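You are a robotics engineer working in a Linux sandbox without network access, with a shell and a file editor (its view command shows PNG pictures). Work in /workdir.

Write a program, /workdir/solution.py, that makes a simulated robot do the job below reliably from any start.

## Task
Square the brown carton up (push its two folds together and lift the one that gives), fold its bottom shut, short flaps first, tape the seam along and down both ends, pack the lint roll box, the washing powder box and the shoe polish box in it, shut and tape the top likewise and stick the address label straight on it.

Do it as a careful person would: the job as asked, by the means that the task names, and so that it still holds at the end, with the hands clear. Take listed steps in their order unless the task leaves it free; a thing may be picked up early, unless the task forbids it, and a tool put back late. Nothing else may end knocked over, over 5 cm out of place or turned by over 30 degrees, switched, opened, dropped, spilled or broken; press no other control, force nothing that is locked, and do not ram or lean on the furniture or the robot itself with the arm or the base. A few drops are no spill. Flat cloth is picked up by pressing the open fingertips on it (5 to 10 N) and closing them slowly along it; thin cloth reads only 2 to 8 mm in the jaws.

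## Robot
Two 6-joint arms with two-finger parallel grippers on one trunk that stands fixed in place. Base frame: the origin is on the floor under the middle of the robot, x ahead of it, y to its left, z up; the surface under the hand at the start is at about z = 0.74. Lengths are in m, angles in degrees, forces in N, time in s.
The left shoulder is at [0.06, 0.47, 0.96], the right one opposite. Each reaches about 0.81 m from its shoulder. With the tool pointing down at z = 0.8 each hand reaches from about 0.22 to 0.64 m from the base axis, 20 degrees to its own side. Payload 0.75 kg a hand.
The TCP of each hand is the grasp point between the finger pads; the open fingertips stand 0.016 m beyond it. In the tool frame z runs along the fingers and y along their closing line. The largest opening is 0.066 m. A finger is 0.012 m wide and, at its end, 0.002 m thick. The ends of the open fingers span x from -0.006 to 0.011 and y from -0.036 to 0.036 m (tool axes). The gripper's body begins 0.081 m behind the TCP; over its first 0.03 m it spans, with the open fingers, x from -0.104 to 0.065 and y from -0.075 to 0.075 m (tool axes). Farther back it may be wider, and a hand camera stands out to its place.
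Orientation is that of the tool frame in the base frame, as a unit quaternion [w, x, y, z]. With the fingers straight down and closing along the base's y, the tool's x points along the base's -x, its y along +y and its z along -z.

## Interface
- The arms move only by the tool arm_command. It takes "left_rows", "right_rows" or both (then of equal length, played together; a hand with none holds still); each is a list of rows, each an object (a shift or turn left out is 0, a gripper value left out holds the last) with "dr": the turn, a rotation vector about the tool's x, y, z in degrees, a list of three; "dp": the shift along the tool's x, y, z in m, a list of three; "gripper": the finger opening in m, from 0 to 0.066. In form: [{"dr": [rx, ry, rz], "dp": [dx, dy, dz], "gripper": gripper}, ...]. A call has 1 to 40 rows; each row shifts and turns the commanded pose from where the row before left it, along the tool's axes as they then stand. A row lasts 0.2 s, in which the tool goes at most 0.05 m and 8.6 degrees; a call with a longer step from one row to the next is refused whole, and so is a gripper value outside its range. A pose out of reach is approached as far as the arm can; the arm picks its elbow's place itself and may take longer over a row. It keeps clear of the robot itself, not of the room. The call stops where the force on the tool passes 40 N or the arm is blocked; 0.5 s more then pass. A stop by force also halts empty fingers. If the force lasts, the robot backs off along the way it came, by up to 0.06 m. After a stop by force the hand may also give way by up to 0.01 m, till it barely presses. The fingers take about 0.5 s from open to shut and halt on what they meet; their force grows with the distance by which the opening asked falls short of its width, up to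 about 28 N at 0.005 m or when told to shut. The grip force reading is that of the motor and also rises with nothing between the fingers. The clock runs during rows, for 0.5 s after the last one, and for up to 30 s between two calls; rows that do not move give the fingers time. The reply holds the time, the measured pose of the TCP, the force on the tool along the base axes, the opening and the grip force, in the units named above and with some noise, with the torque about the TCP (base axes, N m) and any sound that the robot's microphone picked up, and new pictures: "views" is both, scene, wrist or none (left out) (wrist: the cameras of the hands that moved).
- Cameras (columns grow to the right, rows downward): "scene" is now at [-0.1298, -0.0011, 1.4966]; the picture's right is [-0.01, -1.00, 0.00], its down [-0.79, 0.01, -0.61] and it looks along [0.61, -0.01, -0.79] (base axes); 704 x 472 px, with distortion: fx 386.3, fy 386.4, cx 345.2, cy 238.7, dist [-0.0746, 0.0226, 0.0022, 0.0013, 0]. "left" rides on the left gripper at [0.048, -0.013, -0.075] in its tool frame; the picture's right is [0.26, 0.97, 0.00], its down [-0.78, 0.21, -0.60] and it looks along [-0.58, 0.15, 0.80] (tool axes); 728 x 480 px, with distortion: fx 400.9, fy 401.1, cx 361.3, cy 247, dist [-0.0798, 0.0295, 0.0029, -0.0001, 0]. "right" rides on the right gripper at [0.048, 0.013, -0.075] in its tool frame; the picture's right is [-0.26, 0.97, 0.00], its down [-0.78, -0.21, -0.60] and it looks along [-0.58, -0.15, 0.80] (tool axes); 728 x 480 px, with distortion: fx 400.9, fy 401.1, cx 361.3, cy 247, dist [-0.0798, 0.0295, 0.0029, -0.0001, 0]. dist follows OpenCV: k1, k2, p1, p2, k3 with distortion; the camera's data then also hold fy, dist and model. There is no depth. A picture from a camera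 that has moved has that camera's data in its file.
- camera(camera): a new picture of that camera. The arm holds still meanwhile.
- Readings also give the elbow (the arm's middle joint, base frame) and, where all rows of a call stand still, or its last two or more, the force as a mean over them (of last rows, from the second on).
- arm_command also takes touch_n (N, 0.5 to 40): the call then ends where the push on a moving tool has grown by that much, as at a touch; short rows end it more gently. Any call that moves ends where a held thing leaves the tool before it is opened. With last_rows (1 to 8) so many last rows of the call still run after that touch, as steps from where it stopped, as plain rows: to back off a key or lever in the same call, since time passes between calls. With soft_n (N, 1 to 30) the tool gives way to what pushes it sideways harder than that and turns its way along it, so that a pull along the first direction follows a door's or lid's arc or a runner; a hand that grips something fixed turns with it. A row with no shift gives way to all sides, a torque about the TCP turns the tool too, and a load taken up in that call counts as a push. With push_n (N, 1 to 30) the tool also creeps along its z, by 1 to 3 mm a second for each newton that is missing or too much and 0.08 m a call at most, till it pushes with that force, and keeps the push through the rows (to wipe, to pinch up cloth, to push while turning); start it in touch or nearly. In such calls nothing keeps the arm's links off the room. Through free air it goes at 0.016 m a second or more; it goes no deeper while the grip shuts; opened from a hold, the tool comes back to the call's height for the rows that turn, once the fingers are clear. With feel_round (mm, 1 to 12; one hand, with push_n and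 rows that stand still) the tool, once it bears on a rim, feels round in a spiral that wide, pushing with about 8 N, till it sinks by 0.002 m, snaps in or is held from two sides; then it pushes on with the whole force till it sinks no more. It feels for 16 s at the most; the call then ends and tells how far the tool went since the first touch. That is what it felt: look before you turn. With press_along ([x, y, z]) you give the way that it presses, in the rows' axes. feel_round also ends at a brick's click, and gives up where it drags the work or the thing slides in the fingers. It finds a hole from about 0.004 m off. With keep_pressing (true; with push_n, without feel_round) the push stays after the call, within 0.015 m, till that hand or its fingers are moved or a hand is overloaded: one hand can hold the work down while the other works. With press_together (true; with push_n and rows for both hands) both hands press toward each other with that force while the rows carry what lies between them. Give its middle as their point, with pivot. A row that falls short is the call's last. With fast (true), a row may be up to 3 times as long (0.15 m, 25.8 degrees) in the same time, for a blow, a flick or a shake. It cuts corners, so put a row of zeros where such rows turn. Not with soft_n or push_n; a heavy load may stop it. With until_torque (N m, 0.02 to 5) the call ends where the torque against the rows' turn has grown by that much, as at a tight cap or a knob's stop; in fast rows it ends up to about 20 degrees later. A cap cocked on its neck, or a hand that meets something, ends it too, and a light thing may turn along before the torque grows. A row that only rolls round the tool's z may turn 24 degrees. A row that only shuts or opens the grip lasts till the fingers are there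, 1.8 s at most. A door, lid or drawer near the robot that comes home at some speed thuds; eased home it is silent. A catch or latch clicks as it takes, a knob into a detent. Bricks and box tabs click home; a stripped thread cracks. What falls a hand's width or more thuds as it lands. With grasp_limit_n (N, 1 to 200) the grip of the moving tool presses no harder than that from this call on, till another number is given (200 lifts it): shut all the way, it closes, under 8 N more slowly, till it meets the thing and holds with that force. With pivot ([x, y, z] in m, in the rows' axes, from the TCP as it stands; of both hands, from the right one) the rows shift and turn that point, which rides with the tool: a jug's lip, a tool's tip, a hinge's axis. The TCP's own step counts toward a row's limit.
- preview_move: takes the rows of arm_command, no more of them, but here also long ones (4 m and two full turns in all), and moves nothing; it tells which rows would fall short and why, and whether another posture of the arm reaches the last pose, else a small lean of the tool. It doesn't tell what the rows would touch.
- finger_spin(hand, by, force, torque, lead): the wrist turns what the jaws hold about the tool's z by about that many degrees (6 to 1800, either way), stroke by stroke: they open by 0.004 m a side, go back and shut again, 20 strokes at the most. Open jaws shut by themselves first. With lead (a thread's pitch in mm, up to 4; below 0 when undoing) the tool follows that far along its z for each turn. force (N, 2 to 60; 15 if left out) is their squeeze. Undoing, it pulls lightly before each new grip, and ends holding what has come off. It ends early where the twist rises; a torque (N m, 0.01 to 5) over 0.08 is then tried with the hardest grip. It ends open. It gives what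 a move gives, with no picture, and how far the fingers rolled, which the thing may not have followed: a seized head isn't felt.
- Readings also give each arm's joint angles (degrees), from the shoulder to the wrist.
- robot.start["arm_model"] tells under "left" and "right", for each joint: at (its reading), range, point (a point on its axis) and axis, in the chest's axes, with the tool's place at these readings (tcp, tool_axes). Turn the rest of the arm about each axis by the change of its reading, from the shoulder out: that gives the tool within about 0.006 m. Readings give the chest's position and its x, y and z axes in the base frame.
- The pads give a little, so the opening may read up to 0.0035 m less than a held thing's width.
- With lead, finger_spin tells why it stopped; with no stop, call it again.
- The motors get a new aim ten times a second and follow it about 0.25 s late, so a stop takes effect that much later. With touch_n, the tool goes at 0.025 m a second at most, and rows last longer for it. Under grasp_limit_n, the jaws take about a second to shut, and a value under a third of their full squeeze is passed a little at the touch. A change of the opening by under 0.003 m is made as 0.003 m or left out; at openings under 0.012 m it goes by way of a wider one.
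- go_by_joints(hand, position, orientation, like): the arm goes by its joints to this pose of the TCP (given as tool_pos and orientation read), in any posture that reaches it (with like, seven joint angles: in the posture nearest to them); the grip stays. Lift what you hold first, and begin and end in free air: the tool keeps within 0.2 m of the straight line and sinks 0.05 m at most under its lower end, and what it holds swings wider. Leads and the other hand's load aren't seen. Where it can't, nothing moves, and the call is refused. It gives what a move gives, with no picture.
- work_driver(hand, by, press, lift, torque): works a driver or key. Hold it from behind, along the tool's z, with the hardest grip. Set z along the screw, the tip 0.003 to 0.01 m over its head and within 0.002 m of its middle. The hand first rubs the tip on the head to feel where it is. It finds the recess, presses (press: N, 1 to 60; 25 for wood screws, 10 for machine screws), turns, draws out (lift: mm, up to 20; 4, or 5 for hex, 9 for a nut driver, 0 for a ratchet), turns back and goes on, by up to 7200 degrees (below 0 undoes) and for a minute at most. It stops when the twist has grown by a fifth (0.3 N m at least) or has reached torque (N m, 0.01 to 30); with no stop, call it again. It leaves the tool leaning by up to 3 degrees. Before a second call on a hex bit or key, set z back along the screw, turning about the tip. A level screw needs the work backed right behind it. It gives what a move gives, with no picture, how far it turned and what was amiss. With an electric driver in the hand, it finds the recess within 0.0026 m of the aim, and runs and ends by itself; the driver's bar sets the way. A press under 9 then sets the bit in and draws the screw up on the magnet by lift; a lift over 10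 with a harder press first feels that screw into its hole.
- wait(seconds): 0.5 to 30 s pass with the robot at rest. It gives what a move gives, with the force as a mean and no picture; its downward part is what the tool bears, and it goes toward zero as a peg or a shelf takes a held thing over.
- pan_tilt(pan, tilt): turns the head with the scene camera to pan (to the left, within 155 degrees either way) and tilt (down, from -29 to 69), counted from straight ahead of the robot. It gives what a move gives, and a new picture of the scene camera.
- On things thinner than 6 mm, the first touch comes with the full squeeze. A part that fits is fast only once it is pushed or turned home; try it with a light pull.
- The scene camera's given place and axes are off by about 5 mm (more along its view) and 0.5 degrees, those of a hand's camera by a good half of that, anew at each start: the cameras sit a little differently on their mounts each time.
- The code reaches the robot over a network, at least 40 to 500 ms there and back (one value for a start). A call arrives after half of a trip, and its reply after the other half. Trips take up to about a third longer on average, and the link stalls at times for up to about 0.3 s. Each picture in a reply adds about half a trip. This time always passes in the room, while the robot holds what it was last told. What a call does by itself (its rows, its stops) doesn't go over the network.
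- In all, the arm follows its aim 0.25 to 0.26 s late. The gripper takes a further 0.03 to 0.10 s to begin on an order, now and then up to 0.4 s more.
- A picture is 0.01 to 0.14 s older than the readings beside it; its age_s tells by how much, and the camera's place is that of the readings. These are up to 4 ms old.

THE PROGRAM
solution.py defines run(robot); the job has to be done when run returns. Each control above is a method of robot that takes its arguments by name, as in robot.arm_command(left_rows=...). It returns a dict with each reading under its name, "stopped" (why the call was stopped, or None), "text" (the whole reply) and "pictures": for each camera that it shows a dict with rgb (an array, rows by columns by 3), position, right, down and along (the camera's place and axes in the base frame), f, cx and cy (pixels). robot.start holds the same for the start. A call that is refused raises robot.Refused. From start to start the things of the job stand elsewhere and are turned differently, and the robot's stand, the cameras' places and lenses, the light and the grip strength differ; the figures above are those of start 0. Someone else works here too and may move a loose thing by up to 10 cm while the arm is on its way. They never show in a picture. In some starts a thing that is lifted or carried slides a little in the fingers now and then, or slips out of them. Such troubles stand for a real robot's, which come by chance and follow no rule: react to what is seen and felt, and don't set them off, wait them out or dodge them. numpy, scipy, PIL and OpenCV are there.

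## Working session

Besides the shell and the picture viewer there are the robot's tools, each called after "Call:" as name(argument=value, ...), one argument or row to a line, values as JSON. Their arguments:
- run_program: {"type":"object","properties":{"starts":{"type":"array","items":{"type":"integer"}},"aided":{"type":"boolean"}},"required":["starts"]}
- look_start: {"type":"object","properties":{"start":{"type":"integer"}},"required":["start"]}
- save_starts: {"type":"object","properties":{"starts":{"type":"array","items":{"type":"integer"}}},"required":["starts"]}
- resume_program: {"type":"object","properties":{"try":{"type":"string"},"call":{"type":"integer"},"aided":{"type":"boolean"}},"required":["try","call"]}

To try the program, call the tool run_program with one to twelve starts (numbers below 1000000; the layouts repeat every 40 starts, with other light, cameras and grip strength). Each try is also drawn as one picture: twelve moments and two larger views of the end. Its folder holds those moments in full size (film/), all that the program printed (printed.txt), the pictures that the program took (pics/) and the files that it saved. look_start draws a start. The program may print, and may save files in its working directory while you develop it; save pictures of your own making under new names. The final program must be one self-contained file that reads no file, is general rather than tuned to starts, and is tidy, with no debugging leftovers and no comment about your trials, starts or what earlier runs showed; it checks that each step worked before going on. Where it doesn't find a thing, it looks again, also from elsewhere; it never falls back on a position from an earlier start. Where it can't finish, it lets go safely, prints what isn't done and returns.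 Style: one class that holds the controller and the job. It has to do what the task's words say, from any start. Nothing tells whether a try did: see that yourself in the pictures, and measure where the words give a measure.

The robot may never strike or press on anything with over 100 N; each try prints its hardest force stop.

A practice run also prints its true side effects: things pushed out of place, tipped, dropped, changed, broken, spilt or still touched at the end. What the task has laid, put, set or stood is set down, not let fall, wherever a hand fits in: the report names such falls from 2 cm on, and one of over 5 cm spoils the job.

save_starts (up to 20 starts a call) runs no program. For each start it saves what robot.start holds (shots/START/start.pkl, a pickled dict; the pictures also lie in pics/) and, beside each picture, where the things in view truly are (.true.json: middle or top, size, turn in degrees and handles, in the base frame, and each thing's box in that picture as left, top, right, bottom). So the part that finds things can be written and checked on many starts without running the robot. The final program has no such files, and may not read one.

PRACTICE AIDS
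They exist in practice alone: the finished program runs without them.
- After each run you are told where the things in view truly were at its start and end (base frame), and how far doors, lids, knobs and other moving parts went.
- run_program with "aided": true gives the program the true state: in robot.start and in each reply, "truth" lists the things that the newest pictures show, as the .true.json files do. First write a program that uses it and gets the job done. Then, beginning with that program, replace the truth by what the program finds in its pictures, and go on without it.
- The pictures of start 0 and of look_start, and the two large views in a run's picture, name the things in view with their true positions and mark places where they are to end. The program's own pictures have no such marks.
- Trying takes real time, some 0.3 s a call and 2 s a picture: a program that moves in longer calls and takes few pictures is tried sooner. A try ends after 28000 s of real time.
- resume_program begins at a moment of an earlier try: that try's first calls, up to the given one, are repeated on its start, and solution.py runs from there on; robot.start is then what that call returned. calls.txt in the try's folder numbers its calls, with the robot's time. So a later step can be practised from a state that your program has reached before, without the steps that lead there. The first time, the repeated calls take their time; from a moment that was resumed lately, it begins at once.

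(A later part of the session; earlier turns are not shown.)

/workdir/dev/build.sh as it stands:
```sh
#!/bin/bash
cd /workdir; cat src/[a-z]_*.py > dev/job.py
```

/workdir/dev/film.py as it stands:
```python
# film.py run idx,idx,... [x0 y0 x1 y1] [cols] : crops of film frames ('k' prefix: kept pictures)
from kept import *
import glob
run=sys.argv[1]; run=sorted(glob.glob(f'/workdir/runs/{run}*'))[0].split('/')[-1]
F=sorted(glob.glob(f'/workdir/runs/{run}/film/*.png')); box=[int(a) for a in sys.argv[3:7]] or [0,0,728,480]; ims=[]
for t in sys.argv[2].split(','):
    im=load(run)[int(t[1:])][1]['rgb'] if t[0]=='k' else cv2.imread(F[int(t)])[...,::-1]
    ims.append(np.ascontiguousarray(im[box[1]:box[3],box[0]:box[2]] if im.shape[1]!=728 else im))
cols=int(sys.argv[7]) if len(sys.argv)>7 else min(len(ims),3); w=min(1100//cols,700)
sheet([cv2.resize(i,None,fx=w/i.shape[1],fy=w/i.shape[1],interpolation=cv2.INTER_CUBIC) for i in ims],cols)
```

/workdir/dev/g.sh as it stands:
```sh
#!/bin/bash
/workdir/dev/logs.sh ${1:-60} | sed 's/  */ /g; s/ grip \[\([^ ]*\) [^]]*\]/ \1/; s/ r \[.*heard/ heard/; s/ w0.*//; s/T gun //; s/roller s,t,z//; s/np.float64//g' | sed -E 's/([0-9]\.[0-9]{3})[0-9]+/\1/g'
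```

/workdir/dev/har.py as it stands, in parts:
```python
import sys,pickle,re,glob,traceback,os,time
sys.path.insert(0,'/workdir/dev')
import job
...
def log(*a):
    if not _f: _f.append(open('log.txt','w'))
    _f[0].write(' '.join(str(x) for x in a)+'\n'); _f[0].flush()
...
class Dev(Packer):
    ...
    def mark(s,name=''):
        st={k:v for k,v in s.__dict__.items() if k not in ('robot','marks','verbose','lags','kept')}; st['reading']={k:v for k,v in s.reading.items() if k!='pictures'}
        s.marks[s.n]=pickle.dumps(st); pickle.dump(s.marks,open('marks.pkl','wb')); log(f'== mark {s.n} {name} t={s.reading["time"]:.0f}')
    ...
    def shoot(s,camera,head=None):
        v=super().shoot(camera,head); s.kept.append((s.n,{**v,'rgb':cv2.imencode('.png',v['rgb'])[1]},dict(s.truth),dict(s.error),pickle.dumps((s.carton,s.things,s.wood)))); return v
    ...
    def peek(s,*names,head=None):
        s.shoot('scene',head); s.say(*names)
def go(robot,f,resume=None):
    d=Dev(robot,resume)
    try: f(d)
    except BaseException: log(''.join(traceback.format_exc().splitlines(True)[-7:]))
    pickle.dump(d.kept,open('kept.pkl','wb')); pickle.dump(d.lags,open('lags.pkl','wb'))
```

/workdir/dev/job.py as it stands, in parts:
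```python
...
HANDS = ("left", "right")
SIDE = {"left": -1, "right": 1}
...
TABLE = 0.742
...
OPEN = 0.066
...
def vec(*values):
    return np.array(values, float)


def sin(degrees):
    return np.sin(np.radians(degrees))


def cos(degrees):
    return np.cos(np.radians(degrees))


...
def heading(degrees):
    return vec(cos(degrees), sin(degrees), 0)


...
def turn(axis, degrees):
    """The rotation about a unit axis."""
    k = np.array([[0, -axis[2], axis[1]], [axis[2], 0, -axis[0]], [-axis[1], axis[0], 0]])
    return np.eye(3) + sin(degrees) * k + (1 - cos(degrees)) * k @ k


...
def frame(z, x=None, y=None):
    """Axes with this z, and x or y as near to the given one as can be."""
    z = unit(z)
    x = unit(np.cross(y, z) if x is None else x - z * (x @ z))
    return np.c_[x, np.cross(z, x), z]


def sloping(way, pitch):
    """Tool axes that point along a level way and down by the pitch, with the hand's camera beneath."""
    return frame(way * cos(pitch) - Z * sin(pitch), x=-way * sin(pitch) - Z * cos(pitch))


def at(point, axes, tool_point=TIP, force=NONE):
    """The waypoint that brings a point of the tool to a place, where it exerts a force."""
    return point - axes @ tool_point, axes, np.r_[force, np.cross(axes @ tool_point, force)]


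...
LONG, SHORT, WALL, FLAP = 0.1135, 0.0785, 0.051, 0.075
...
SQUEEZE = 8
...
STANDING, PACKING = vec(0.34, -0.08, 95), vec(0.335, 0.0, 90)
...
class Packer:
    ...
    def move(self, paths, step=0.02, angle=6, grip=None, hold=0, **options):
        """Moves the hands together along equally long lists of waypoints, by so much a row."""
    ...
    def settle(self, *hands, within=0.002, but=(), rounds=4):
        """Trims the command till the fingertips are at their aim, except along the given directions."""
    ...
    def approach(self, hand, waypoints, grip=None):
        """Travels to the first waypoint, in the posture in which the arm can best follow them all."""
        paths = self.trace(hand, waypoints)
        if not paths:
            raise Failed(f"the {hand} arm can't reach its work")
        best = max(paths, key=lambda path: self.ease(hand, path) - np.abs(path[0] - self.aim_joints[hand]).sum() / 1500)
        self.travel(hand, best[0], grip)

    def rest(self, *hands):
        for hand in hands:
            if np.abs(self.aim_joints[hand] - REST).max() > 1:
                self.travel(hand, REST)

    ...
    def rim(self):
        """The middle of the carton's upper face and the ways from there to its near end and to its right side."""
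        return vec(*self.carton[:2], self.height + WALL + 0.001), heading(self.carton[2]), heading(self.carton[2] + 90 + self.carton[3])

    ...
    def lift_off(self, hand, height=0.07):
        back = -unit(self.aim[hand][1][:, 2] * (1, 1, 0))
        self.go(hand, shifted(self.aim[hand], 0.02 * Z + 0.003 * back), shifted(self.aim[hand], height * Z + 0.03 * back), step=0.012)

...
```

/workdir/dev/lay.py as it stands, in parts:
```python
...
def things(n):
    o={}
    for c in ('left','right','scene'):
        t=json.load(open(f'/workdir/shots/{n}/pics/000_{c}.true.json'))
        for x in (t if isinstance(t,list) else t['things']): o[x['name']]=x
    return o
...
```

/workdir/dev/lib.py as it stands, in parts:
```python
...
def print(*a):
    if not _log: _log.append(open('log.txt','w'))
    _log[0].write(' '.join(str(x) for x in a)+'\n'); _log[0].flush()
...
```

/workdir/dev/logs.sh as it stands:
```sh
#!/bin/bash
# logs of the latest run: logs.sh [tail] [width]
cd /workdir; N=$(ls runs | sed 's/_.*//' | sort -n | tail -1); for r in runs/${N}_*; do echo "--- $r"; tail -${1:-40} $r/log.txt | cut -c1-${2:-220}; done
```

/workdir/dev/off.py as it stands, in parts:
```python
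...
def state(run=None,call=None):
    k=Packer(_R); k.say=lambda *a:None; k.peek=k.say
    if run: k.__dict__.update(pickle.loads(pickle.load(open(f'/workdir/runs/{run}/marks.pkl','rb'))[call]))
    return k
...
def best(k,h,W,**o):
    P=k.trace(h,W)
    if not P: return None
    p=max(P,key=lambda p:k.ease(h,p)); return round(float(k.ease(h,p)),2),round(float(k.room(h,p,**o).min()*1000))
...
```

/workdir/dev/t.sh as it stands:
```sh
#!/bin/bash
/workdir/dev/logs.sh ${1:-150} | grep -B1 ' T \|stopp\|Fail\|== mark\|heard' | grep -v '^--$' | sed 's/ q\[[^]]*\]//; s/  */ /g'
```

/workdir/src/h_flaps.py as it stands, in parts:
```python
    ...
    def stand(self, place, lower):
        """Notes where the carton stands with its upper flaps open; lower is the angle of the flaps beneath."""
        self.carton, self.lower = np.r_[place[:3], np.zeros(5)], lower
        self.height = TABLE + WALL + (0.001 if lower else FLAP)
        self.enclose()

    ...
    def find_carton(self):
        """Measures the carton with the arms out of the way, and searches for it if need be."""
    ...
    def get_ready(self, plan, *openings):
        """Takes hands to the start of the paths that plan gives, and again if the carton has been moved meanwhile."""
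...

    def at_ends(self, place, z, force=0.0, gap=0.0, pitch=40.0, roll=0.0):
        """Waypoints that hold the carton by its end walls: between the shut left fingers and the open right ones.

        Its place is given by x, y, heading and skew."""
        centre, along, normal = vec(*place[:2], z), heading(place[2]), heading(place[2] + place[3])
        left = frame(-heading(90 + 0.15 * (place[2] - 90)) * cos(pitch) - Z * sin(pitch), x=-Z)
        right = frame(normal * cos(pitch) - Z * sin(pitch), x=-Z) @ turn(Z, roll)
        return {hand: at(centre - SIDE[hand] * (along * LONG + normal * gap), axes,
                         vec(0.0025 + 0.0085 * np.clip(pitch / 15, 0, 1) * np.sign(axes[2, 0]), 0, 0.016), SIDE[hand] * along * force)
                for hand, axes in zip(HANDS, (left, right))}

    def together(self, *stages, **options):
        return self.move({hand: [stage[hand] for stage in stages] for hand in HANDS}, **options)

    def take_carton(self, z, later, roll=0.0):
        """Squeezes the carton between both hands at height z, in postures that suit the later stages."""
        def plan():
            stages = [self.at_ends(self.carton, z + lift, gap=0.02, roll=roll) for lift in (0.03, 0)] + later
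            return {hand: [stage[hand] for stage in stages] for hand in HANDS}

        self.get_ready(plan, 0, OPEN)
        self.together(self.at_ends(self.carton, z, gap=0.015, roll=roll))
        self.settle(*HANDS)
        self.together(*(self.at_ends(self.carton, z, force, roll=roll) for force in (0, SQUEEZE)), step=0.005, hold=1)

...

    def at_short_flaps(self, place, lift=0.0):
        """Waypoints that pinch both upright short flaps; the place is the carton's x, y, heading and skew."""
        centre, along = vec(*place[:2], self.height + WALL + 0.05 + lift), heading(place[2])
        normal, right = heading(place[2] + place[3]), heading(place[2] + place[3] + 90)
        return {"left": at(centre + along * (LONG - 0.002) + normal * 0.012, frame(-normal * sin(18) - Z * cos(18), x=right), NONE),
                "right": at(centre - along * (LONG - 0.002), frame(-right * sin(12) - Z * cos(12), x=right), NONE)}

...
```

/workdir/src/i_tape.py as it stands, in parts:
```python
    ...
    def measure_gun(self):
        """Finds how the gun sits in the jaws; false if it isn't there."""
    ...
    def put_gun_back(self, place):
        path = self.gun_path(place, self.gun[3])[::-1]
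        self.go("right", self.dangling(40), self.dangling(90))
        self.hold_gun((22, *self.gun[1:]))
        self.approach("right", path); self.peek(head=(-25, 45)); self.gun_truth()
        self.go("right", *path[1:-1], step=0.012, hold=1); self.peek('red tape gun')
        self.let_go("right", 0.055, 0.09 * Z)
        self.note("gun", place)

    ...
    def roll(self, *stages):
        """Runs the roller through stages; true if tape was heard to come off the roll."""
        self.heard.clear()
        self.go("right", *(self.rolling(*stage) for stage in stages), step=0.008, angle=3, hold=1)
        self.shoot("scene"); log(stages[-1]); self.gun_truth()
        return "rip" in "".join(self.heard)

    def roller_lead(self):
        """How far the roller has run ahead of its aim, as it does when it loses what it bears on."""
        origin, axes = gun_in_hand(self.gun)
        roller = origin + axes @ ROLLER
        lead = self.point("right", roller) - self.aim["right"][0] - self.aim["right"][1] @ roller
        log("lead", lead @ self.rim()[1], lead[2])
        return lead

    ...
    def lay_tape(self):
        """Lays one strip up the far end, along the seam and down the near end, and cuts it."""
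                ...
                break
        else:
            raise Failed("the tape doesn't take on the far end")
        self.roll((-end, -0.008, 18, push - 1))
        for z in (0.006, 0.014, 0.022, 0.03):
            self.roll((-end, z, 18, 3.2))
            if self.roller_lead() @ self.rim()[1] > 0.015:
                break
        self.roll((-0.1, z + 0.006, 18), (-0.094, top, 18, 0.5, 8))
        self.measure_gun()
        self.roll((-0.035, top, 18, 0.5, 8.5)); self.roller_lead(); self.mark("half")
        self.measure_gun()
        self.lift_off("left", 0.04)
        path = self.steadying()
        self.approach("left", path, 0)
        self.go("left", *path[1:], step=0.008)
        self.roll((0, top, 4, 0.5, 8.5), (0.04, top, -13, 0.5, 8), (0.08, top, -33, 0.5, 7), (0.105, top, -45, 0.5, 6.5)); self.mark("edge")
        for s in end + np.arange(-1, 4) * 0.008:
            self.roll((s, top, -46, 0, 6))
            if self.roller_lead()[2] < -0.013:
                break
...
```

```bash
cd /workdir && python - <<'E'
p='src/i_tape.py'; s=open(p).read()
old=s[s.index("        self.roll((-0.1, z + 0.006, 18)"):s.index("        self.lift_off(\"left\", 0.04)")]
new='''        for s in (-0.088, -0.08, -0.072):
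            self.roll((s - 0.006, z + 0.01, 18), (s, top, 18, 0.5, 1), (s, top, 18, 0.5, 8))
            if self.roller_lead() @ self.rim()[1] > -0.015:
                break
            self.roll((-end, z + 0.01, 18))
        self.roll((-0.035, top, 18, 0.5, 8.5)); self.roller_lead(); self.mark("half")
        self.measure_gun()
'''
s=s.replace(old,new); open(p,'w').write(s)
E
dev/build.sh; cat > solution.py <<'E'
import sys; sys.path.insert(0,'/workdir/dev')
from har import *
def f(d):
    home=d.things['gun'].copy(); d.lay_tape(); d.mark('laid'); d.put_gun_back(home); d.rest('left')
    m,a,r=d.rim(); d.approach('right',[at(m-.22*a+.05*Z,frame(-Z+.3*a,x=-a))]); d.shoot('right'); d.rest(*HANDS); d.peek('red tape gun',head=(0,55)); d.mark('back')
def run(robot): go(robot,f,('110_start0',273))
E
```

```text
(no output)
```

Call:
resume_program(
  try="110_start0",
  call=273,
  aided=true,
)

```text
start 0: the program ran to its end; ended at 568 s after 58 calls; force stops 0; side effects: none; picture: runs/111_start0/film.png
truly, at the start (base frame, m): brown carton middle [0.405, 0.005, 0.742], turned -90.0 degrees; lint roll box middle [0.595, 0.079, 0.763], turned 138.0 degrees; brown carton inside top [0.36, 0.005, 0.818], turned -90.0 degrees; washing powder box middle [0.629, -0.098, 0.76], turned 10.0 degrees; shoe polish box middle [0.6, -0.205, 0.758], turned -177.0 degrees; address label middle [0.55, 0.22, 0.815], turned -90.0 degrees; brown carton back bottom flap middle [0.316, -0.145, 0.751], turned to 0.0 degrees (shut 90.0, open 0.0); brown carton back wall middle [0.405, -0.145, 0.751], turned to 178.0 degrees (shut 90.0, open 0.0); brown carton left bottom flap middle [0.32, 0.04, 0.748], turned to 0.0 degrees (shut 90.0, open 0.0);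 brown carton front bottom flap middle [0.316, 0.005, 0.742], turned to 0.0 degrees (shut 90.0, open 0.0); brown carton back top flap middle [0.494, -0.145, 0.751], turned to 0.0 degrees (shut 90.0, open 0.0); brown carton left wall middle [0.405, 0.04, 0.748], turned to 2.0 degrees (shut 90.0, open 0.0); brown carton left top flap middle [0.49, 0.04, 0.748], turned to 0.0 degrees (shut 90.0, open 0.0); brown carton front top flap middle [0.494, 0.005, 0.742], turned to 0.0 degrees (shut 90.0, open 0.0); label feeder middle [0.576, 0.22, 0.777], turned -90.0 degrees; red tape gun middle [0.444, -0.403, 0.769], turned 5.0 degrees
truly, at the end (base frame, m): brown carton middle [0.341, -0.211, 0.866], turned -43.0 degrees; lint roll box middle [0.595, 0.079, 0.763], turned 138.0 degrees; brown carton inside top [0.393, -0.155, 0.911], turned -43.0 degrees; washing powder box middle [0.629, -0.098, 0.76], turned 10.0 degrees; shoe polish box middle [0.6, -0.205, 0.758], turned -177.0 degrees; address label middle [0.55, 0.22, 0.815], turned -90.0 degrees; red tape gun middle [0.439, -0.412, 0.769], turned 2.0 degrees; twin castor middle [0.555, 0.482, 0.784], turned -90.0 degrees; twin castor middle [0.555, 0.558, 0.784], turned -90.0 degrees; brown carton front bottom flap middle [0.367, -0.183, 0.917], turned to 90.3 degrees (shut 90.0, open 0.0); twin castor middle [0.635, 0.482, 0.784], turned -90.0 degrees; twin castor middle [0.635, 0.558, 0.784], turned -90.0 degrees; castor block middle [0.595, 0.53, 0.753], turned -90.0 degrees; brown carton back bottom flap middle [0.42, -0.127, 0.917], turned to 90.3 degrees (shut 90.0, open 0.0); brown carton front top flap middle [0.342, -0.21, 0.778], turned to 2.0 degrees (shut 90.0, open 0.0)
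truly, parts that move: brown carton back bottom flap turns from 90 (shut) to 0 (open) degrees: 0 at the start, 0 to 90.3 on the way, 90.3 at the end; brown carton back wall turns from 90 (shut) to 0 (open) degrees: 178 at the start, 90.4 to 178 on the way, 90.4 at the end; brown carton left bottom flap turns from 90 (shut) to 0 (open) degrees: 0 at the start, 0 to 90 on the way, 90 at the end; brown carton front bottom flap turns from 90 (shut) to 0 (open) degrees: 0 at the start, 0 to 90.3 on the way, 90.3 at the end; brown carton back top flap turns from 90 (shut) to 0 (open) degrees: 0 at the start, 0 to 1.1 on the way, 1.1 at the end; brown carton left wall turns from 90 (shut) to 0 (open) degrees: 2 at the start, 2 to 89.6 on the way, 89.6 at the end; brown carton left top flap turns from 90 (shut) to 0 (open) degrees: 0 at the start, 0 to 0 on the way, 0 at the end; brown carton front top flap turns from 90 (shut) to 0 (open) degrees: 0 at the start, 0 to 3.8 on the way, 2 at the end
```

```bash
cd /workdir && dev/g.sh 80 | tail -62; python dev/film.py 111 k-2,k-1 250 130 600 400 2
```

```text
--- runs/111_start0
stayed [ 0.394 -0.154 137.193 1.298 93.638 91.191 95.815 90.816] 0.249
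#274 T KB=90 carton:[0.34, -0.213, 0.866] y-43 t90 fB=90 fT=4 lB=90 lw=90 rB=98
(-0.16, 0.03, 15)
#276 sw 57.4 play 0.2 -0.011  [-0.168 -0.006 0.032] lean 15 C [ 0.392 -0.157] -43.0 90
gun [57.757 -1.072 0.548 -0.014 0.001] 0.376
#278 sw 57.4 play 0.2 -0.011  [-0.168 -0.006 0.032] lean 15 C [ 0.392 -0.157] -43.0 90
(-0.16, -0.052, 18)
#280 sw 57.0 play 0.4 -0.011  [-0.162 -0.006 -0.047] lean 19 C [ 0.392 -0.157] -43.0 90
#281 heard: rip, rip
(-0.126, -0.016, 18, 4.8)
#282 sw 56.4 play -8.2 -0.013  [-0.126 -0.007 -0.018] lean 19 C [ 0.392 -0.156] -43.0 90
(-0.126, -0.008, 18, 3.8)
#284 sw 57.0 play -7.7 -0.012  [-0.126 -0.004 -0.009] lean 19 C [ 0.392 -0.156] -43.0 90
#285 heard: rip
(-0.126, 0.006, 18, 3.2)
#286 sw 57.2 play -2.6 -0.013  [-0.097 -0.006 0.016] lean 25 C [ 0.392 -0.156] -43.0 90
lead 0.024 0.005
#287 heard: rip
(-0.088, 0.011, 18, 0.5, 8)
#288 sw 56.8 play 0.3 -0.013  [-0.085 -0.004 0.011] lean 21 C [ 0.392 -0.156] -43.0 90
lead 0.002 -0.002
#289 heard: rip, rip
(-0.035, 0.011, 18, 0.5, 8.5)
#290 sw 57.2 play 1.0 -0.012  [-0.036 0.001 0.011] lean 20 C [ 0.392 -0.156] -43.0 90
lead -0.003 -0.004
== mark 290 half t=484
gun [57.23 -0.212 0.45 -0.016 -0.001] 0.375
#292 sw 57.2 play 1.0 -0.012  [-0.036 0.001 0.011] lean 20 C [ 0.392 -0.156] -43.0 90
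#299 heard: rip, rip, rip, rip, rip
#300 heard: rip, rip
(0.105, 0.011, -45, 0.5, 6.5)
#301 sw 57.5 play 0.1 -0.018  [0.103 0.002 0.011] lean -44 C [ 0.393 -0.155] -43.0 90
== mark 301 edge t=508
((0.118), 0.011, -46, 0, 6)
#303 sw 57.3 play -0.1 -0.017  [0.121 0.001 0.004] lean -44 C [ 0.393 -0.155] -43.0 90
lead 0.013 -0.016
((0.132), -0.024, -56)
#305 sw 57.4 play 0.4 -0.018  [ 0.126 -0.002 -0.015] lean -57 C [ 0.393 -0.155] -43.0 90
#306 heard: rip
(0.126, -0.018, -56, -4.8)
#307 sw 58.7 play 9.0 -0.018  [ 0.127 0.002 -0.015] lean -54 C [ 0.393 -0.155] -43.0 90
lead 0.002 0.002
#308 heard: rip
(0.126, -0.055, -56, -4.8)
#309 sw 59.6 play 10.4 -0.017  [ 0.127 0.008 -0.054] lean -54 C [ 0.393 -0.155] -43.0 90
lead -0.002 0.005
(0.176, -0.052, -32)
#311 sw 60.6 play 10.8 -0.015  [ 0.203 0.01 -0.06 ] lean -23 C [ 0.393 -0.155] -43.0 90
#312 heard: snap
== mark 313 laid t=529
#317 T KB=90 carton:[0.341, -0.211, 0.866] y-43 t90 fB=90 fT=2 lB=90 lw=90 rB=98
#317 sw 24.6 play -0.2 -0.024  [-0.31 0.118 -0.038] lean -25 C [ 0.393 -0.155] -43.0 90
#319 T KB=90 carton:[0.341, -0.211, 0.866] y-43 t90 fB=90 fT=2 gun:[0.439, -0.411, 0.771] y2 t4 lB=90 lw=90 rB=98
#331 T KB=90 carton:[0.341, -0.211, 0.866] y-43 t90 fB=90 fT=2 gun:[0.439, -0.412, 0.769] y2 t0 lB=90 lw=90 rB=98
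== mark 331 back t=568
```

View /workdir/tmp/m.png

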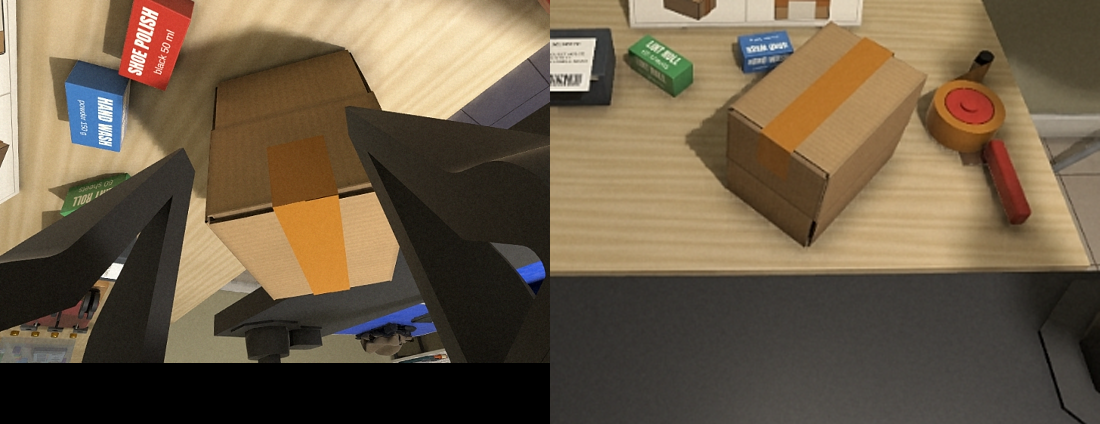

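```bash
cd /workdir && cat > tmp/a.py <<'E'
import sys; sys.path.insert(0,'/workdir/dev')
from off import *
k=state('111_start0',331)
def ends(place,z,roll,tilt,gap=0,lw=180,lp=20):
    c,a=vec(*place[:2],z),heading(place[2])
    R=turn(a,roll)@frame(a*cos(tilt)-Z*sin(tilt),x=Z)
    L=sloping(heading(place[2]+lw),lp)
    return {'left':at(c+a*(LONG+gap),L),'right':at(c-a*(LONG+gap),R)}
for S in (SHUTTING[0],SHUTTING[-1],vec(.40,-.155,140),vec(.40,-.08,145)):
  print(S)
  for rho in (-60,-40,-20,0,20,40,60):
    o=[]
    for way in (1,-1):
      P=vec(.35,-.02,90)
      st=[ends(S,.89,rho,28,.025),ends(S,.857,rho,28,.015),ends(S,.857,rho,28),ends(S,.91,rho,28)]+[ends(P,.91,rho+way*f,28*cos(f)) for f in range(0,181,30)]+[ends(P,.805,rho+way*180,-28),ends(P,.805,rho+way*180,-28,.02),ends(P,.84,rho+way*180,-28,.03)]
      o.append(best(k,'right',[s['right'] for s in st],opening=OPEN,ignore=['carton'],partner=False))
    print(rho,o)
  print('left',[(lw,lp,best(k,'left',[ends(p,z,0,0,g,lw,lp)['left'] for p,z,g in ((S,.89,.025),(S,.857,0),(S,.91,0),(P,.91,0),(P,.805,0),(P,.84,.03))],opening=0,ignore=['carton'],partner=False)) for lw in (170,180,195) for lp in (12,20,28)])
E
python tmp/a.py
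```

```text
[  0.39  -0.14 136.  ]
-60 [(1.0, 6), (0.43, 6)]
-40 [(0.82, 30), None]
-20 [None, None]
0 [None, (0.7, 42)]
20 [None, None]
40 [None, None]
60 [None, None]
left [(170, 12, (1.0, 23)), (170, 20, (1.0, 34)), (170, 28, (0.63, 43)), (180, 12, (1.0, 15)), (180, 20, (1.0, 22)), (180, 28, (0.71, 32)), (195, 12, (1.0, 2)), (195, 20, (1.0, 9)), (195, 28, (0.84, 23))]
[  0.385  -0.08  141.5  ]
-60 [(0.83, 16), None]
-40 [(0.8, 38), None]
-20 [None, None]
0 [None, None]
20 [None, None]
40 [None, None]
60 [None, None]
left [(170, 12, (1.0, 10)), (170, 20, (1.0, 17)), (170, 28, (0.81, 28)), (180, 12, (1.0, -1)), (180, 20, (1.0, 7)), (180, 28, (0.84, 22)), (195, 12, (1.0, -13)), (195, 20, (1.0, 2)), (195, 28, (0.89, 19))]
[  0.4    -0.155 140.   ]
-60 [(0.89, 8), (0.16, 8)]
-40 [(0.82, 30), None]
-20 [None, None]
0 [None, None]
20 [None, None]
40 [None, None]
60 [None, None]
left [(170, 12, (1.0, 23)), (170, 20, (1.0, 33)), (170, 28, (0.62, 42)), (180, 12, (1.0, 15)), (180, 20, (1.0, 21)), (180, 28, (0.7, 32)), (195, 12, (1.0, 3)), (195, 20, (1.0, 10)), (195, 28, (0.81, 24))]
[  0.4   -0.08 145.  ]
-60 [(0.34, 16), None]
-40 [(0.2, 38), None]
-20 [None, None]
0 [None, None]
20 [None, None]
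40 [None, None]
60 [None, None]
left [(170, 12, (1.0, 14)), (170, 20, (1.0, 22)), (170, 28, None), (180, 12, (1.0, 6)), (180, 20, (1.0, 12)), (180, 28, (0.82, 25)), (195, 12, (1.0, -5)), (195, 20, (1.0, 5)), (195, 28, (0.89, 20))]
```

```bash
cd /workdir && python - <<'E'
p='src/h_flaps.py'; s=open(p).read()
a=s.index("    def at_ends("); b=s.index("    def together("); c=s.index("    def take_carton("); d=s.index("    def at_short_flaps(")
s=s[:a]+s[b:c]+s[d:]; open(p,'w').write(s)
open('src/j_pack.py','w').write('''
    # Turning the carton over and packing it

    def at_ends(self, place, height, roll, force=0.0, gap=0.0):
        """Waypoints that hold the carton by its end walls. The open right fingers roll it about the shut left ones."""
        centre, along, tilt = vec(*place[:2], TABLE + height), heading(place[2]), 26 * cos(roll)
        left = sloping(heading(place[2] + 172), 20)
        right = turn(along, roll - 40) @ frame(along * cos(tilt) - Z * sin(tilt), x=Z)
        return {hand: at(centre - SIDE[hand] * along * (LONG + gap), axes, vec(x, 0, 0.016), SIDE[hand] * along * force)
                for hand, axes, x in (("left", left, 0.011), ("right", right, np.interp(tilt, (-10, 10), (0.011, -0.006))))}

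    def turn_over(self):
        """Lifts the carton off its top flaps and sets it on its bottom at the packing place."""
        high, low, carried = FLAP + WALL - 0.008, WALL + 0.01, 0.165

        def plan():
            stages = [self.at_ends(self.carton, high + 0.03, 0, gap=0.03), self.at_ends(self.carton, high, 0, gap=0.015),
                      self.at_ends(self.carton, high, 0), self.at_ends(self.carton, high, 0, SQUEEZE),
                      self.at_ends(self.carton, high + 0.02, 0, SQUEEZE), self.at_ends(PACKING, high + 0.025, 0, SQUEEZE)]
            stages += [self.at_ends(PACKING + 0.02 * X * sin(roll), 0.02 + SHORT * sin(roll) + max(high * cos(roll), -low * cos(roll)), roll, SQUEEZE)
                       for roll in (15, 35, 60, 120, 150, 180)]
            stages += [self.at_ends(PACKING, low, 180, SQUEEZE), self.at_ends(PACKING, low, 180),
                       self.at_ends(PACKING, low, 180, gap=0.025), self.at_ends(PACKING, low + 0.04, 180, gap=0.035)]
            return {hand: [stage[hand] for stage in stages] for hand in HANDS}

        paths = self.get_ready(plan, 0, OPEN)
        def part(a, b, **options):
            self.move({hand: path[a:b] for hand, path in paths.items()}, **options); self.peek()
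        part(0, 2)
        self.settle(*HANDS)
        part(2, 4, step=0.005, hold=1)
        part(4, 5, step=0.008)
        part(5, 6, step=0.01, angle=4)
        part(6, 9, step=0.01, angle=5)
        part(9, 12, step=0.01, angle=5)
        part(12, 13, step=0.005, hold=1)
        part(13, 16, step=0.01)
        self.stand(PACKING, 90)
        self.find_carton()
''')
E
dev/build.sh; cat > solution.py <<'E'
import sys; sys.path.insert(0,'/workdir/dev')
from har import *
def f(d):
    d.verbose=1; d.find_carton(); d.turn_over(); d.mark('over')
def run(robot): go(robot,f,('111_start0',331))
E
```

```text
(no output)
```

Call:
resume_program(
  try="111_start0",
  call=331,
  aided=true,
)

```text
start 0: the program ran to its end; ended at 681 s after 48 calls; force stops 1, the hardest at 40 N; side effects: none; picture: runs/112_start0/film.png
truly, at the start (base frame, m): brown carton middle [0.405, 0.005, 0.742], turned -90.0 degrees; lint roll box middle [0.595, 0.079, 0.763], turned 138.0 degrees; brown carton inside top [0.36, 0.005, 0.818], turned -90.0 degrees; washing powder box middle [0.629, -0.098, 0.76], turned 10.0 degrees; shoe polish box middle [0.6, -0.205, 0.758], turned -177.0 degrees; address label middle [0.55, 0.22, 0.815], turned -90.0 degrees; brown carton back bottom flap middle [0.316, -0.145, 0.751], turned to 0.0 degrees (shut 90.0, open 0.0); brown carton back wall middle [0.405, -0.145, 0.751], turned to 178.0 degrees (shut 90.0, open 0.0); brown carton left bottom flap middle [0.32, 0.04, 0.748], turned to 0.0 degrees (shut 90.0, open 0.0); brown carton front bottom flap middle [0.316, 0.005, 0.742], turned to 0.0 degrees (shut 90.0, open 0.0); brown carton back top flap middle [0.494, -0.145, 0.751], turned to 0.0 degrees (shut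 90.0, open 0.0); brown carton left wall middle [0.405, 0.04, 0.748], turned to 2.0 degrees (shut 90.0, open 0.0); brown carton left top flap middle [0.49, 0.04, 0.748], turned to 0.0 degrees (shut 90.0, open 0.0); brown carton front top flap middle [0.494, 0.005, 0.742], turned to 0.0 degrees (shut 90.0, open 0.0); label feeder middle [0.576, 0.22, 0.777], turned -90.0 degrees; red tape gun middle [0.444, -0.403, 0.769], turned 5.0 degrees
truly, at the end (base frame, m): brown carton middle [0.176, 0.009, 0.861], turned -90.0 degrees; lint roll box middle [0.595, 0.079, 0.763], turned 138.0 degrees; brown carton inside top [0.251, 0.01, 0.908], turned -90.0 degrees; washing powder box middle [0.629, -0.098, 0.76], turned 10.0 degrees; shoe polish box middle [0.6, -0.205, 0.758], turned -177.0 degrees; address label middle [0.55, 0.22, 0.815], turned -90.0 degrees; brown carton back bottom flap middle [0.289, 0.009, 0.916], turned to 90.1 degrees (shut 90.0, open 0.0); brown carton back wall middle [0.329, 0.01, 0.866], turned to 90.4 degrees (shut 90.0, open 0.0); brown carton left bottom flap middle [0.25, 0.083, 0.91], turned to 89.8 degrees (shut 90.0, open 0.0); brown carton right bottom flap middle [0.252, -0.064, 0.906], turned to 97.1 degrees (shut 90.0, open 0.0); brown carton front bottom flap middle [0.212, 0.01, 0.913], turned to 90.1 degrees (shut 90.0, open 0.0); brown carton left wall middle [0.252, 0.121, 0.863], turned to 89.6 degrees (shut 90.0, open 0.0); red tape gun middle [0.439, -0.412, 0.769], turned 2.0 degrees; brown carton right wall middle [0.254, -0.102, 0.864], turned to 89.6 degrees (shut 90.0, open 0.0); brown carton back top flap middle [0.333, 0.01, 0.778], turned to -0.9 degrees (shut 90.0, open 0.0); label feeder middle [0.576, 0.22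, 0.777], turned -90.0 degrees
truly, parts that move: brown carton back bottom flap turns from 90 (shut) to 0 (open) degrees: 0 at the start, 0 to 90.3 on the way, 90.1 at the end; brown carton back wall turns from 90 (shut) to 0 (open) degrees: 178 at the start, 90.4 to 178 on the way, 90.4 at the end; brown carton left bottom flap turns from 90 (shut) to 0 (open) degrees: 0 at the start, 0 to 90 on the way, 89.8 at the end; brown carton front bottom flap turns from 90 (shut) to 0 (open) degrees: 0 at the start, 0 to 90.3 on the way, 90.1 at the end; brown carton back top flap turns from 90 (shut) to 0 (open) degrees: 0 at the start, -0.9 to 0 on the way, -0.9 at the end; brown carton left wall turns from 90 (shut) to 0 (open) degrees: 2 at the start, 2 to 89.6 on the way, 89.6 at the end; brown carton left top flap turns from 90 (shut) to 0 (open) degrees: 0 at the start, 0 to 0.2 on the way, 0.2 at the end; brown carton front top flap turns from 90 (shut) to 0 (open) degrees: 0 at the start, 0 to 3.7 on the way, 1.1 at the end
```

```bash
cd /workdir && dev/t.sh; python dev/film.py 112 k3,k5,k6,k7,k8,k-1 150 100 600 400 3
```

```text
carton [ 0.393 -0.155 137.95 -2.084 89.639 91.187 91.324 87.734] 0.24454279139731963 0.24454279139731963
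#332 T KB=90 carton:[0.341, -0.211, 0.866] y-43 t90 fB=90 fT=2 lB=90 lw=90 rB=98
stayed [ 0.394 -0.155 137.89 -2.201 82.232 91.185 83.554 88.026] 0.20063339477646577
#341 T KB=90 carton:[0.341, -0.211, 0.866] y-43 t90 fB=90 fT=2 lB=90 lw=90 rB=98
#342 l [ 0.3 -0.069 0.869] e[-1 -1 -1] F[-2 4 3] w0.000 r [ 0.484 -0.241 0.868] e[ 0 -2 -2] F[0 1 2] w0.066 q[ 6 52 69 61 99 8]
#343 T KB=90 carton:[0.341, -0.211, 0.866] y-43 t90 fB=90 fT=2 lB=90 lw=90 rB=98
#348 l [ 0.308 -0.082 0.868] e[3 1 1] F[-10 12 2] w0.000 r [ 0.476 -0.24 0.867] e[-3 7 -1] F[16 -7 -4] w0.066 q[ 6 51 73 60 97 8]
#349 T KB=90 carton:[0.346, -0.216, 0.866] y-43 t90 fB=90 lB=90 lw=90 rB=98
#350 l [ 0.308 -0.082 0.884] e[2 1 4] F[-7 5 -4] w0.000 r [ 0.475 -0.241 0.887] e[-3 8 -1] F[13 -6 -4] w0.066 q[ 6 49 73 60 99 10]
#351 T KB=90 carton:[0.345, -0.216, 0.867] y-43 t90 fB=90 lB=90 lw=90 rB=98
#352 l [0.339 0.116 0.894] e[-4 -4 0] F[-3 12 2] w0.000 r [ 0.335 -0.114 0.895] e[-5 3 -4] F[ 3 -9 -5] w0.066 q[ 37 15 139 135 51 -25]
#353 T KB=90 carton:[0.247, 0.006, 0.867] y-94 t90 fB=90 lB=90 lw=90 rB=98
#354 l [0.351 0.11 0.9 ] e[ 1 2 -3] F[-4 8 2] w0.000 r [ 0.366 -0.11 0.926] e[-11 -2 -28] F[-1 -8 20] w0.065 q[ 25 25 121 103 71 47]
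#355 T KB=90 carton:[0.24, -0.019, 0.876] y-84 t94 fB=90 lB=90 lw=90 rB=98
#356 l [0.345 0.103 0.887] e[-11 9 -56] F[-1 0 -1] w0.000 r [ 0.37 -0.111 0.939] e[-44 3 -99] F[-1 0 3] w0.065 q[ 26 30 125 118 82 58] stopped in row 8 (right hand): the force on th
#357 T KB=90 carton:[0.221, -0.045, 0.869] y-75 t91 fB=90 lB=90 lw=90 rB=98
#358 l [0.335 0.102 0.824] e[ 0 9 -12] F[3 0 2] w0.000 r [ 0.324 -0.103 0.815] e[ 6 -7 -6] F[-2 -4 3] w0.062 q[ 40 32 137 143 62 143]
#359 T KB=90 carton:[0.175, 0.009, 0.861] y-90 t88 fB=90 lB=90 lw=90 rB=97
#360 l [0.335 0.144 0.858] e[ 0 3 -6] F[ 4 -3 -4] w0.000 r [ 0.331 -0.146 0.853] e[-2 0 -4] F[ 2 2 -5] w0.062 q[ 32 22 143 135 59 148]
#361 T KB=90 carton:[0.176, 0.009, 0.861] y-90 t88 fB=90 lB=90 lw=90 rB=97
carton None 0.10260556729894503 0.10314938551767792
#370 T KB=90 carton:[0.176, 0.009, 0.861] y-90 t88 fB=90 lB=90 lw=90 rB=97
carton None 0.08332412313606183 0.10996693363546363
#371 T KB=90 carton:[0.176, 0.009, 0.861] y-90 t88 fB=90 lB=90 lw=90 rB=97
carton None 0.05361173569085413 0.10718559705232278
#372 T KB=90 carton:[0.176, 0.009, 0.861] y-90 t88 fB=90 lB=90 lw=90 rB=97
carton None 0.12014435294331802 0.12014435294331802
#373 T KB=90 carton:[0.176, 0.009, 0.861] y-90 t88 fB=90 lB=90 lw=90 rB=97
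carton None 0.0300950798736136 0.10320376230071711
#376 T KB=90 carton:[0.176, 0.009, 0.861] y-90 t88 fB=90 lB=90 lw=90 rB=97
```

View /workdir/tmp/m.png

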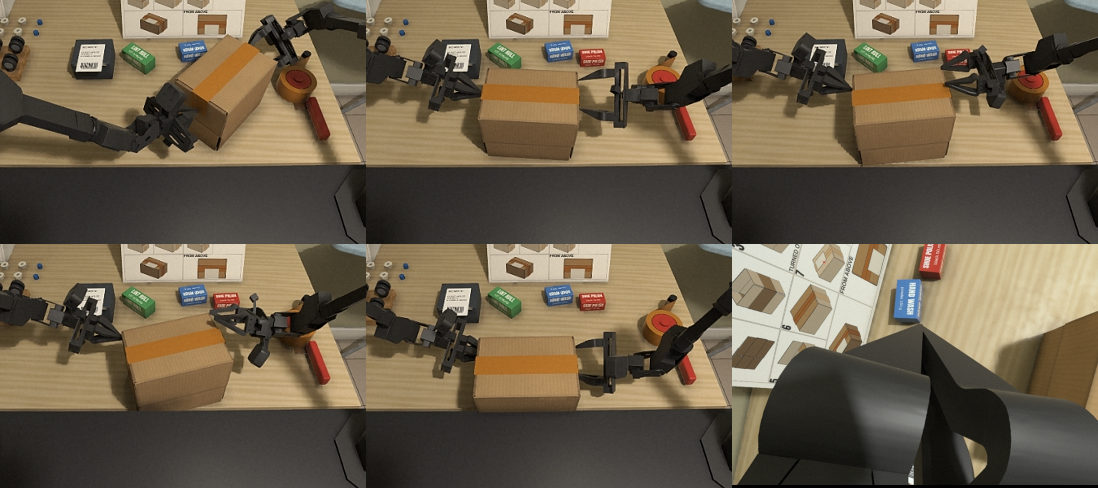

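```bash
cd /workdir && cat > solution.py <<'E'
import sys; sys.path.insert(0,'/workdir/dev')
from har import *
def ends(place,h,force,gap=0,tilt=26,lp=20):
    centre, along = vec(*place[:2], TABLE + h), heading(place[2])
    left = sloping(heading(place[2] + 176), lp)
    right = turn(along, - 40) @ frame(along * cos(tilt) - Z * sin(tilt), x=Z)
    return {hand: at(centre - SIDE[hand] * along * (LONG + gap), axes, vec(x, 0, 0.016), SIDE[hand] * along * force)
            for hand, axes, x in (("left", left, 0.011), ("right", right, np.interp(tilt, (-10, 10), (0.011, -0.006))))}
def f(d):
    d.verbose=1; d.find_carton(); c=d.carton
    d.get_ready(lambda:{h:[s[h] for s in (ends(c,.14,0,.03),ends(c,.11,0),d.at_ends(PACKING,.16,0),d.at_ends(PACKING,.16,90),d.at_ends(PACKING,.06,180))] for h in HANDS},0,OPEN)
    d.together(ends(c,.105,0,.015)); d.settle(*HANDS); d.mark('near')
    for t,lp in ((26,20),(8,8)):
      d.together(ends(c,.105,0,.005,t,lp))
      for F in (8,12,17):
        d.together(ends(c,.105,F,0,t,lp),step=.005,hold=1); d.together(ends(c,.125,F,0,t,lp),step=.005); log('=====',t,lp,F); d.peek(); d.together(ends(c,.105,F,0,t,lp),step=.005)
      d.together(ends(c,.105,0,.005,t,lp))
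def run(robot): go(robot,f,('111_start0',331))
E
```

```text
(no output)
```

Call:
resume_program(
  try="111_start0",
  call=331,
  aided=true,
)

```text
start 0: the program ran to its end; ended at 614 s after 40 calls; force stops 0; side effects: none; picture: runs/113_start0/film.png
truly, at the start (base frame, m): brown carton middle [0.405, 0.005, 0.742], turned -90.0 degrees; lint roll box middle [0.595, 0.079, 0.763], turned 138.0 degrees; brown carton inside top [0.36, 0.005, 0.818], turned -90.0 degrees; washing powder box middle [0.629, -0.098, 0.76], turned 10.0 degrees; shoe polish box middle [0.6, -0.205, 0.758], turned -177.0 degrees; address label middle [0.55, 0.22, 0.815], turned -90.0 degrees; brown carton back bottom flap middle [0.316, -0.145, 0.751], turned to 0.0 degrees (shut 90.0, open 0.0); brown carton back wall middle [0.405, -0.145, 0.751], turned to 178.0 degrees (shut 90.0, open 0.0); brown carton left bottom flap middle [0.32, 0.04, 0.748], turned to 0.0 degrees (shut 90.0, open 0.0); brown carton front bottom flap middle [0.316, 0.005, 0.742], turned to 0.0 degrees (shut 90.0, open 0.0); brown carton back top flap middle [0.494, -0.145, 0.751], turned to 0.0 degrees (shut 90.0, open 0.0); brown carton left wall middle [0.405, 0.04, 0.748], turned to 2.0 degrees (shut 90.0, open 0.0); brown carton left top flap middle [0.49, 0.04, 0.748], turned to 0.0 degrees (shut 90.0, open 0.0); brown carton front top flap middle [0.494, 0.005, 0.742], turned to 0.0 degrees (shut 90.0, open 0.0); label feeder middle [0.576, 0.22, 0.777], turned -90.0 degrees; red tape gun middle [0.444, -0.403, 0.769], turned 5.0 degrees
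truly, at the end (base frame, m): brown carton middle [0.346, -0.213, 0.866], turned -42.0 degrees; lint roll box middle [0.595, 0.079, 0.763], turned 138.0 degrees; brown carton inside top [0.397, -0.156, 0.911], turned -42.0 degrees; washing powder box middle [0.629, -0.098, 0.76], turned 10.0 degrees; shoe polish box middle [0.6, -0.205, 0.758], turned -177.0 degrees; address label middle [0.55, 0.22, 0.815], turned -90.0 degrees; brown carton left wall middle [0.315, -0.081, 0.866], turned to 89.6 degrees (shut 90.0, open 0.0); brown carton right wall middle [0.481, -0.231, 0.866], turned to 89.6 degrees (shut 90.0, open 0.0); brown carton left bottom flap middle [0.343, -0.107, 0.913], turned to 89.9 degrees (shut 90.0, open 0.0); brown carton right bottom flap middle [0.453, -0.206, 0.908], turned to 97.6 degrees (shut 90.0, open 0.0); brown carton right top flap middle [0.481, -0.231, 0.782], turned to 0.0 degrees (shut 90.0, open 0.0); brown carton left top flap middle [0.315, -0.081, 0.782], turned to 0.0 degrees (shut 90.0, open 0.0); brown carton front bottom flap middle [0.372, -0.184, 0.917], turned to 90.2 degrees (shut 90.0, open 0.0); brown carton back bottom flap middle [0.424, -0.128, 0.917], turned to 90.2 degrees (shut 90.0, open 0.0); brown carton back wall middle [0.45, -0.099, 0.866], turned to 90.4 degrees (shut 90.0, open 0.0); brown carton front top flap middle [0.346, -0.212, 0.778], turned to 1.2 degrees (shut 90.0, open 0.0)
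truly, parts that move: brown carton back bottom flap turns from 90 (shut) to 0 (open) degrees: 0 at the start, 0 to 90.3 on the way, 90.2 at the end; brown carton back wall turns from 90 (shut) to 0 (open) degrees: 178 at the start, 90.4 to 178 on the way, 90.4 at the end; brown carton left bottom flap turns from 90 (shut) to 0 (open) degrees: 0 at the start, 0 to 90 on the way, 89.9 at the end; brown carton front bottom flap turns from 90 (shut) to 0 (open) degrees: 0 at the start, 0 to 90.3 on the way, 90.2 at the end; brown carton back top flap turns from 90 (shut) to 0 (open) degrees: 0 at the start, 0 to 0 on the way, 0 at the end; brown carton left wall turns from 90 (shut) to 0 (open) degrees: 2 at the start, 2 to 89.6 on the way, 89.6 at the end; brown carton left top flap turns from 90 (shut) to 0 (open) degrees: 0 at the start, 0 to 0 on the way, 0 at the end; brown carton front top flap turns from 90 (shut) to 0 (open) degrees: 0 at the start, 0 to 2 on the way, 1.2 at the end
```

```bash
cd /workdir && dev/logs.sh 60 | sed 's/ q\[[^]]*\]//g; s/  */ /g; s/ fB=.*//'
```

```text
--- runs/113_start0
carton [ 0.393 -0.155 138.013 -2.374 90.11 88.674 89.509 89.106] 0.24385721583978837 0.24385721583978837
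#332 T KB=90 carton:[0.341, -0.211, 0.866] y-43 t90
#336 l [ 0.289 -0.058 0.889] e[-68 -41 24] F[1 2 2] w0.000
#338 r [ 0.343 -0.521 1.077] e[0 1 0] F[2 0 0] w0.066
#339 r [ 0.492 -0.253 0.889] e[-158 -255 200] F[-8 0 2] w0.066
stayed [ 0.393 -0.155 137.953 -2.228 90.638 88.18 91.205 87.778] 0.20102800268068516
#341 T KB=90 carton:[0.341, -0.211, 0.866] y-43 t90
#342 l [ 0.299 -0.07 0.856] e[ 0 0 -1] F[-2 4 3] w0.000 r [ 0.483 -0.241 0.855] e[ 0 -2 -2] F[0 1 2] w0.066
#343 r [ 0.483 -0.241 0.854] e[ 0 -2 0] F[2 0 2] w0.066
== mark 343 near t=585
#344 l [ 0.305 -0.077 0.856] e[1 0 0] F[-2 6 3] w0.000 r [ 0.475 -0.236 0.85 ] e[1 0 3] F[ 8 1 -4] w0.066
#345 l [ 0.305 -0.081 0.854] e[5 1 1] F[-12 15 2] w0.000 r [ 0.475 -0.237 0.852] e[-3 5 1] F[16 -7 -4] w0.066
#346 l [ 0.306 -0.082 0.871] e[4 1 4] F[-9 6 -5] w0.000 r [ 0.474 -0.239 0.871] e[-2 7 3] F[16 -7 -4] w0.066
===== 26 20 8
#347 T KB=90 carton:[0.345, -0.213, 0.866] y-43 t90
#348 l [ 0.306 -0.081 0.856] e[ 4 1 -1] F[-10 13 4] w0.000 r [ 0.474 -0.24 0.853] e[-2 8 0] F[ 3 -8 2] w0.066
#349 l [ 0.307 -0.082 0.857] e[ 4 2 -2] F[-12 15 2] w0.000 r [ 0.475 -0.24 0.852] e[-3 7 1] F[ 10 -10 1] w0.066
#350 l [ 0.307 -0.082 0.871] e[3 2 4] F[-10 9 -4] w0.000 r [ 0.474 -0.24 0.871] e[-2 8 2] F[18 -9 -4] w0.066
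===== 26 20 12
#351 T KB=90 carton:[0.346, -0.213, 0.866] y-43 t90
#352 l [ 0.307 -0.081 0.857] e[ 3 1 -1] F[-13 15 4] w0.000 r [ 0.474 -0.24 0.853] e[-2 8 1] F[ 6 -13 3] w0.066
#353 l [ 0.307 -0.082 0.858] e[ 3 2 -2] F[-16 18 3] w0.000 r [ 0.475 -0.24 0.852] e[-3 8 1] F[ 16 -14 1] w0.066
#354 l [ 0.308 -0.081 0.872] e[2 1 4] F[-15 12 -5] w0.000 r [ 0.474 -0.24 0.872] e[-2 8 1] F[ 23 -15 -3] w0.066
===== 26 20 17
#355 T KB=90 carton:[0.347, -0.212, 0.866] y-43 t90
#356 l [ 0.307 -0.082 0.866] e[ 3 2 -11] F[ 0 -3 -4] w0.000 r [ 0.474 -0.242 0.864] e[ -2 10 -11] F[ 0 -1 -2] w0.066 stopped in row 4 (right hand): the arm was blocke
#357 l [ 0.307 -0.079 0.866] e[ 0 2 -10] F[ 1 -4 -1] w0.000 r [ 0.48 -0.234 0.87 ] e[ -5 -2 -17] F[-6 -1 2] w0.066
#358 l [ 0.306 -0.079 0.877] e[ -1 4 -21] F[ 1 -2 2] w0.000 r [ 0.482 -0.234 0.869] e[ -4 -3 -17] F[-9 -2 3] w0.066
#359 l [ 0.305 -0.084 0.877] e[ 3 5 -20] F[-10 12 2] w0.000 r [ 0.479 -0.231 0.869] e[ -5 -2 -16] F[19 -4 -3] w0.066
#360 l [ 0.305 -0.085 0.892] e[ 4 6 -16] F[-5 -1 -6] w0.000 r [ 0.479 -0.233 0.885] e[ -4 -1 -13] F[17 -3 -5] w0.066
===== 8 8 8
#361 T KB=90 carton:[0.346, -0.215, 0.883] y-42 t90
#362 l [ 0.305 -0.085 0.876] e[ 4 6 -20] F[-8 10 3] w0.000 r [ 0.479 -0.232 0.871] e[ -5 -2 -19] F[-1 -7 2] w0.066
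#363 l [ 0.305 -0.086 0.877] e[ 4 7 -21] F[-10 12 2] w0.000 r [ 0.48 -0.232 0.869] e[ -6 -2 -17] F[ 5 -8 2] w0.066
#364 l [ 0.305 -0.086 0.893] e[ 4 7 -17] F[-10 3 -6] w0.000 r [ 0.479 -0.234 0.885] e[ -4 0 -13] F[21 -8 -5] w0.066
===== 8 8 12
#365 T KB=90 carton:[0.346, -0.216, 0.883] y-42 t90
#366 l [ 0.305 -0.086 0.878] e[ 4 7 -22] F[-10 11 2] w0.000 r [ 0.479 -0.233 0.869] e[ -5 -1 -17] F[ 0 -9 2] w0.066
#367 l [ 0.304 -0.087 0.879] e[ 5 8 -23] F[-14 16 2] w0.000 r [ 0.48 -0.232 0.868] e[ -5 -2 -16] F[ 8 -12 2] w0.066
#368 l [ 0.304 -0.087 0.894] e[ 5 8 -18] F[-13 5 -6] w0.000 r [ 0.479 -0.233 0.885] e[ -4 -1 -13] F[ 24 -11 -4] w0.066
===== 8 8 17
#369 T KB=90 carton:[0.345, -0.217, 0.884] y-42 t90
#370 l [ 0.303 -0.086 0.878] e[ 6 7 -22] F[-16 18 2] w0.000 r [ 0.478 -0.232 0.87 ] e[ -3 -2 -18] F[ 6 -14 3] w0.066
#371 l [ 0.307 -0.079 0.873] e[ -2 4 -17] F[ 0 -4 -2] w0.000 r [ 0.482 -0.233 0.868] e[ -4 -4 -16] F[-9 -1 3] w0.066
```

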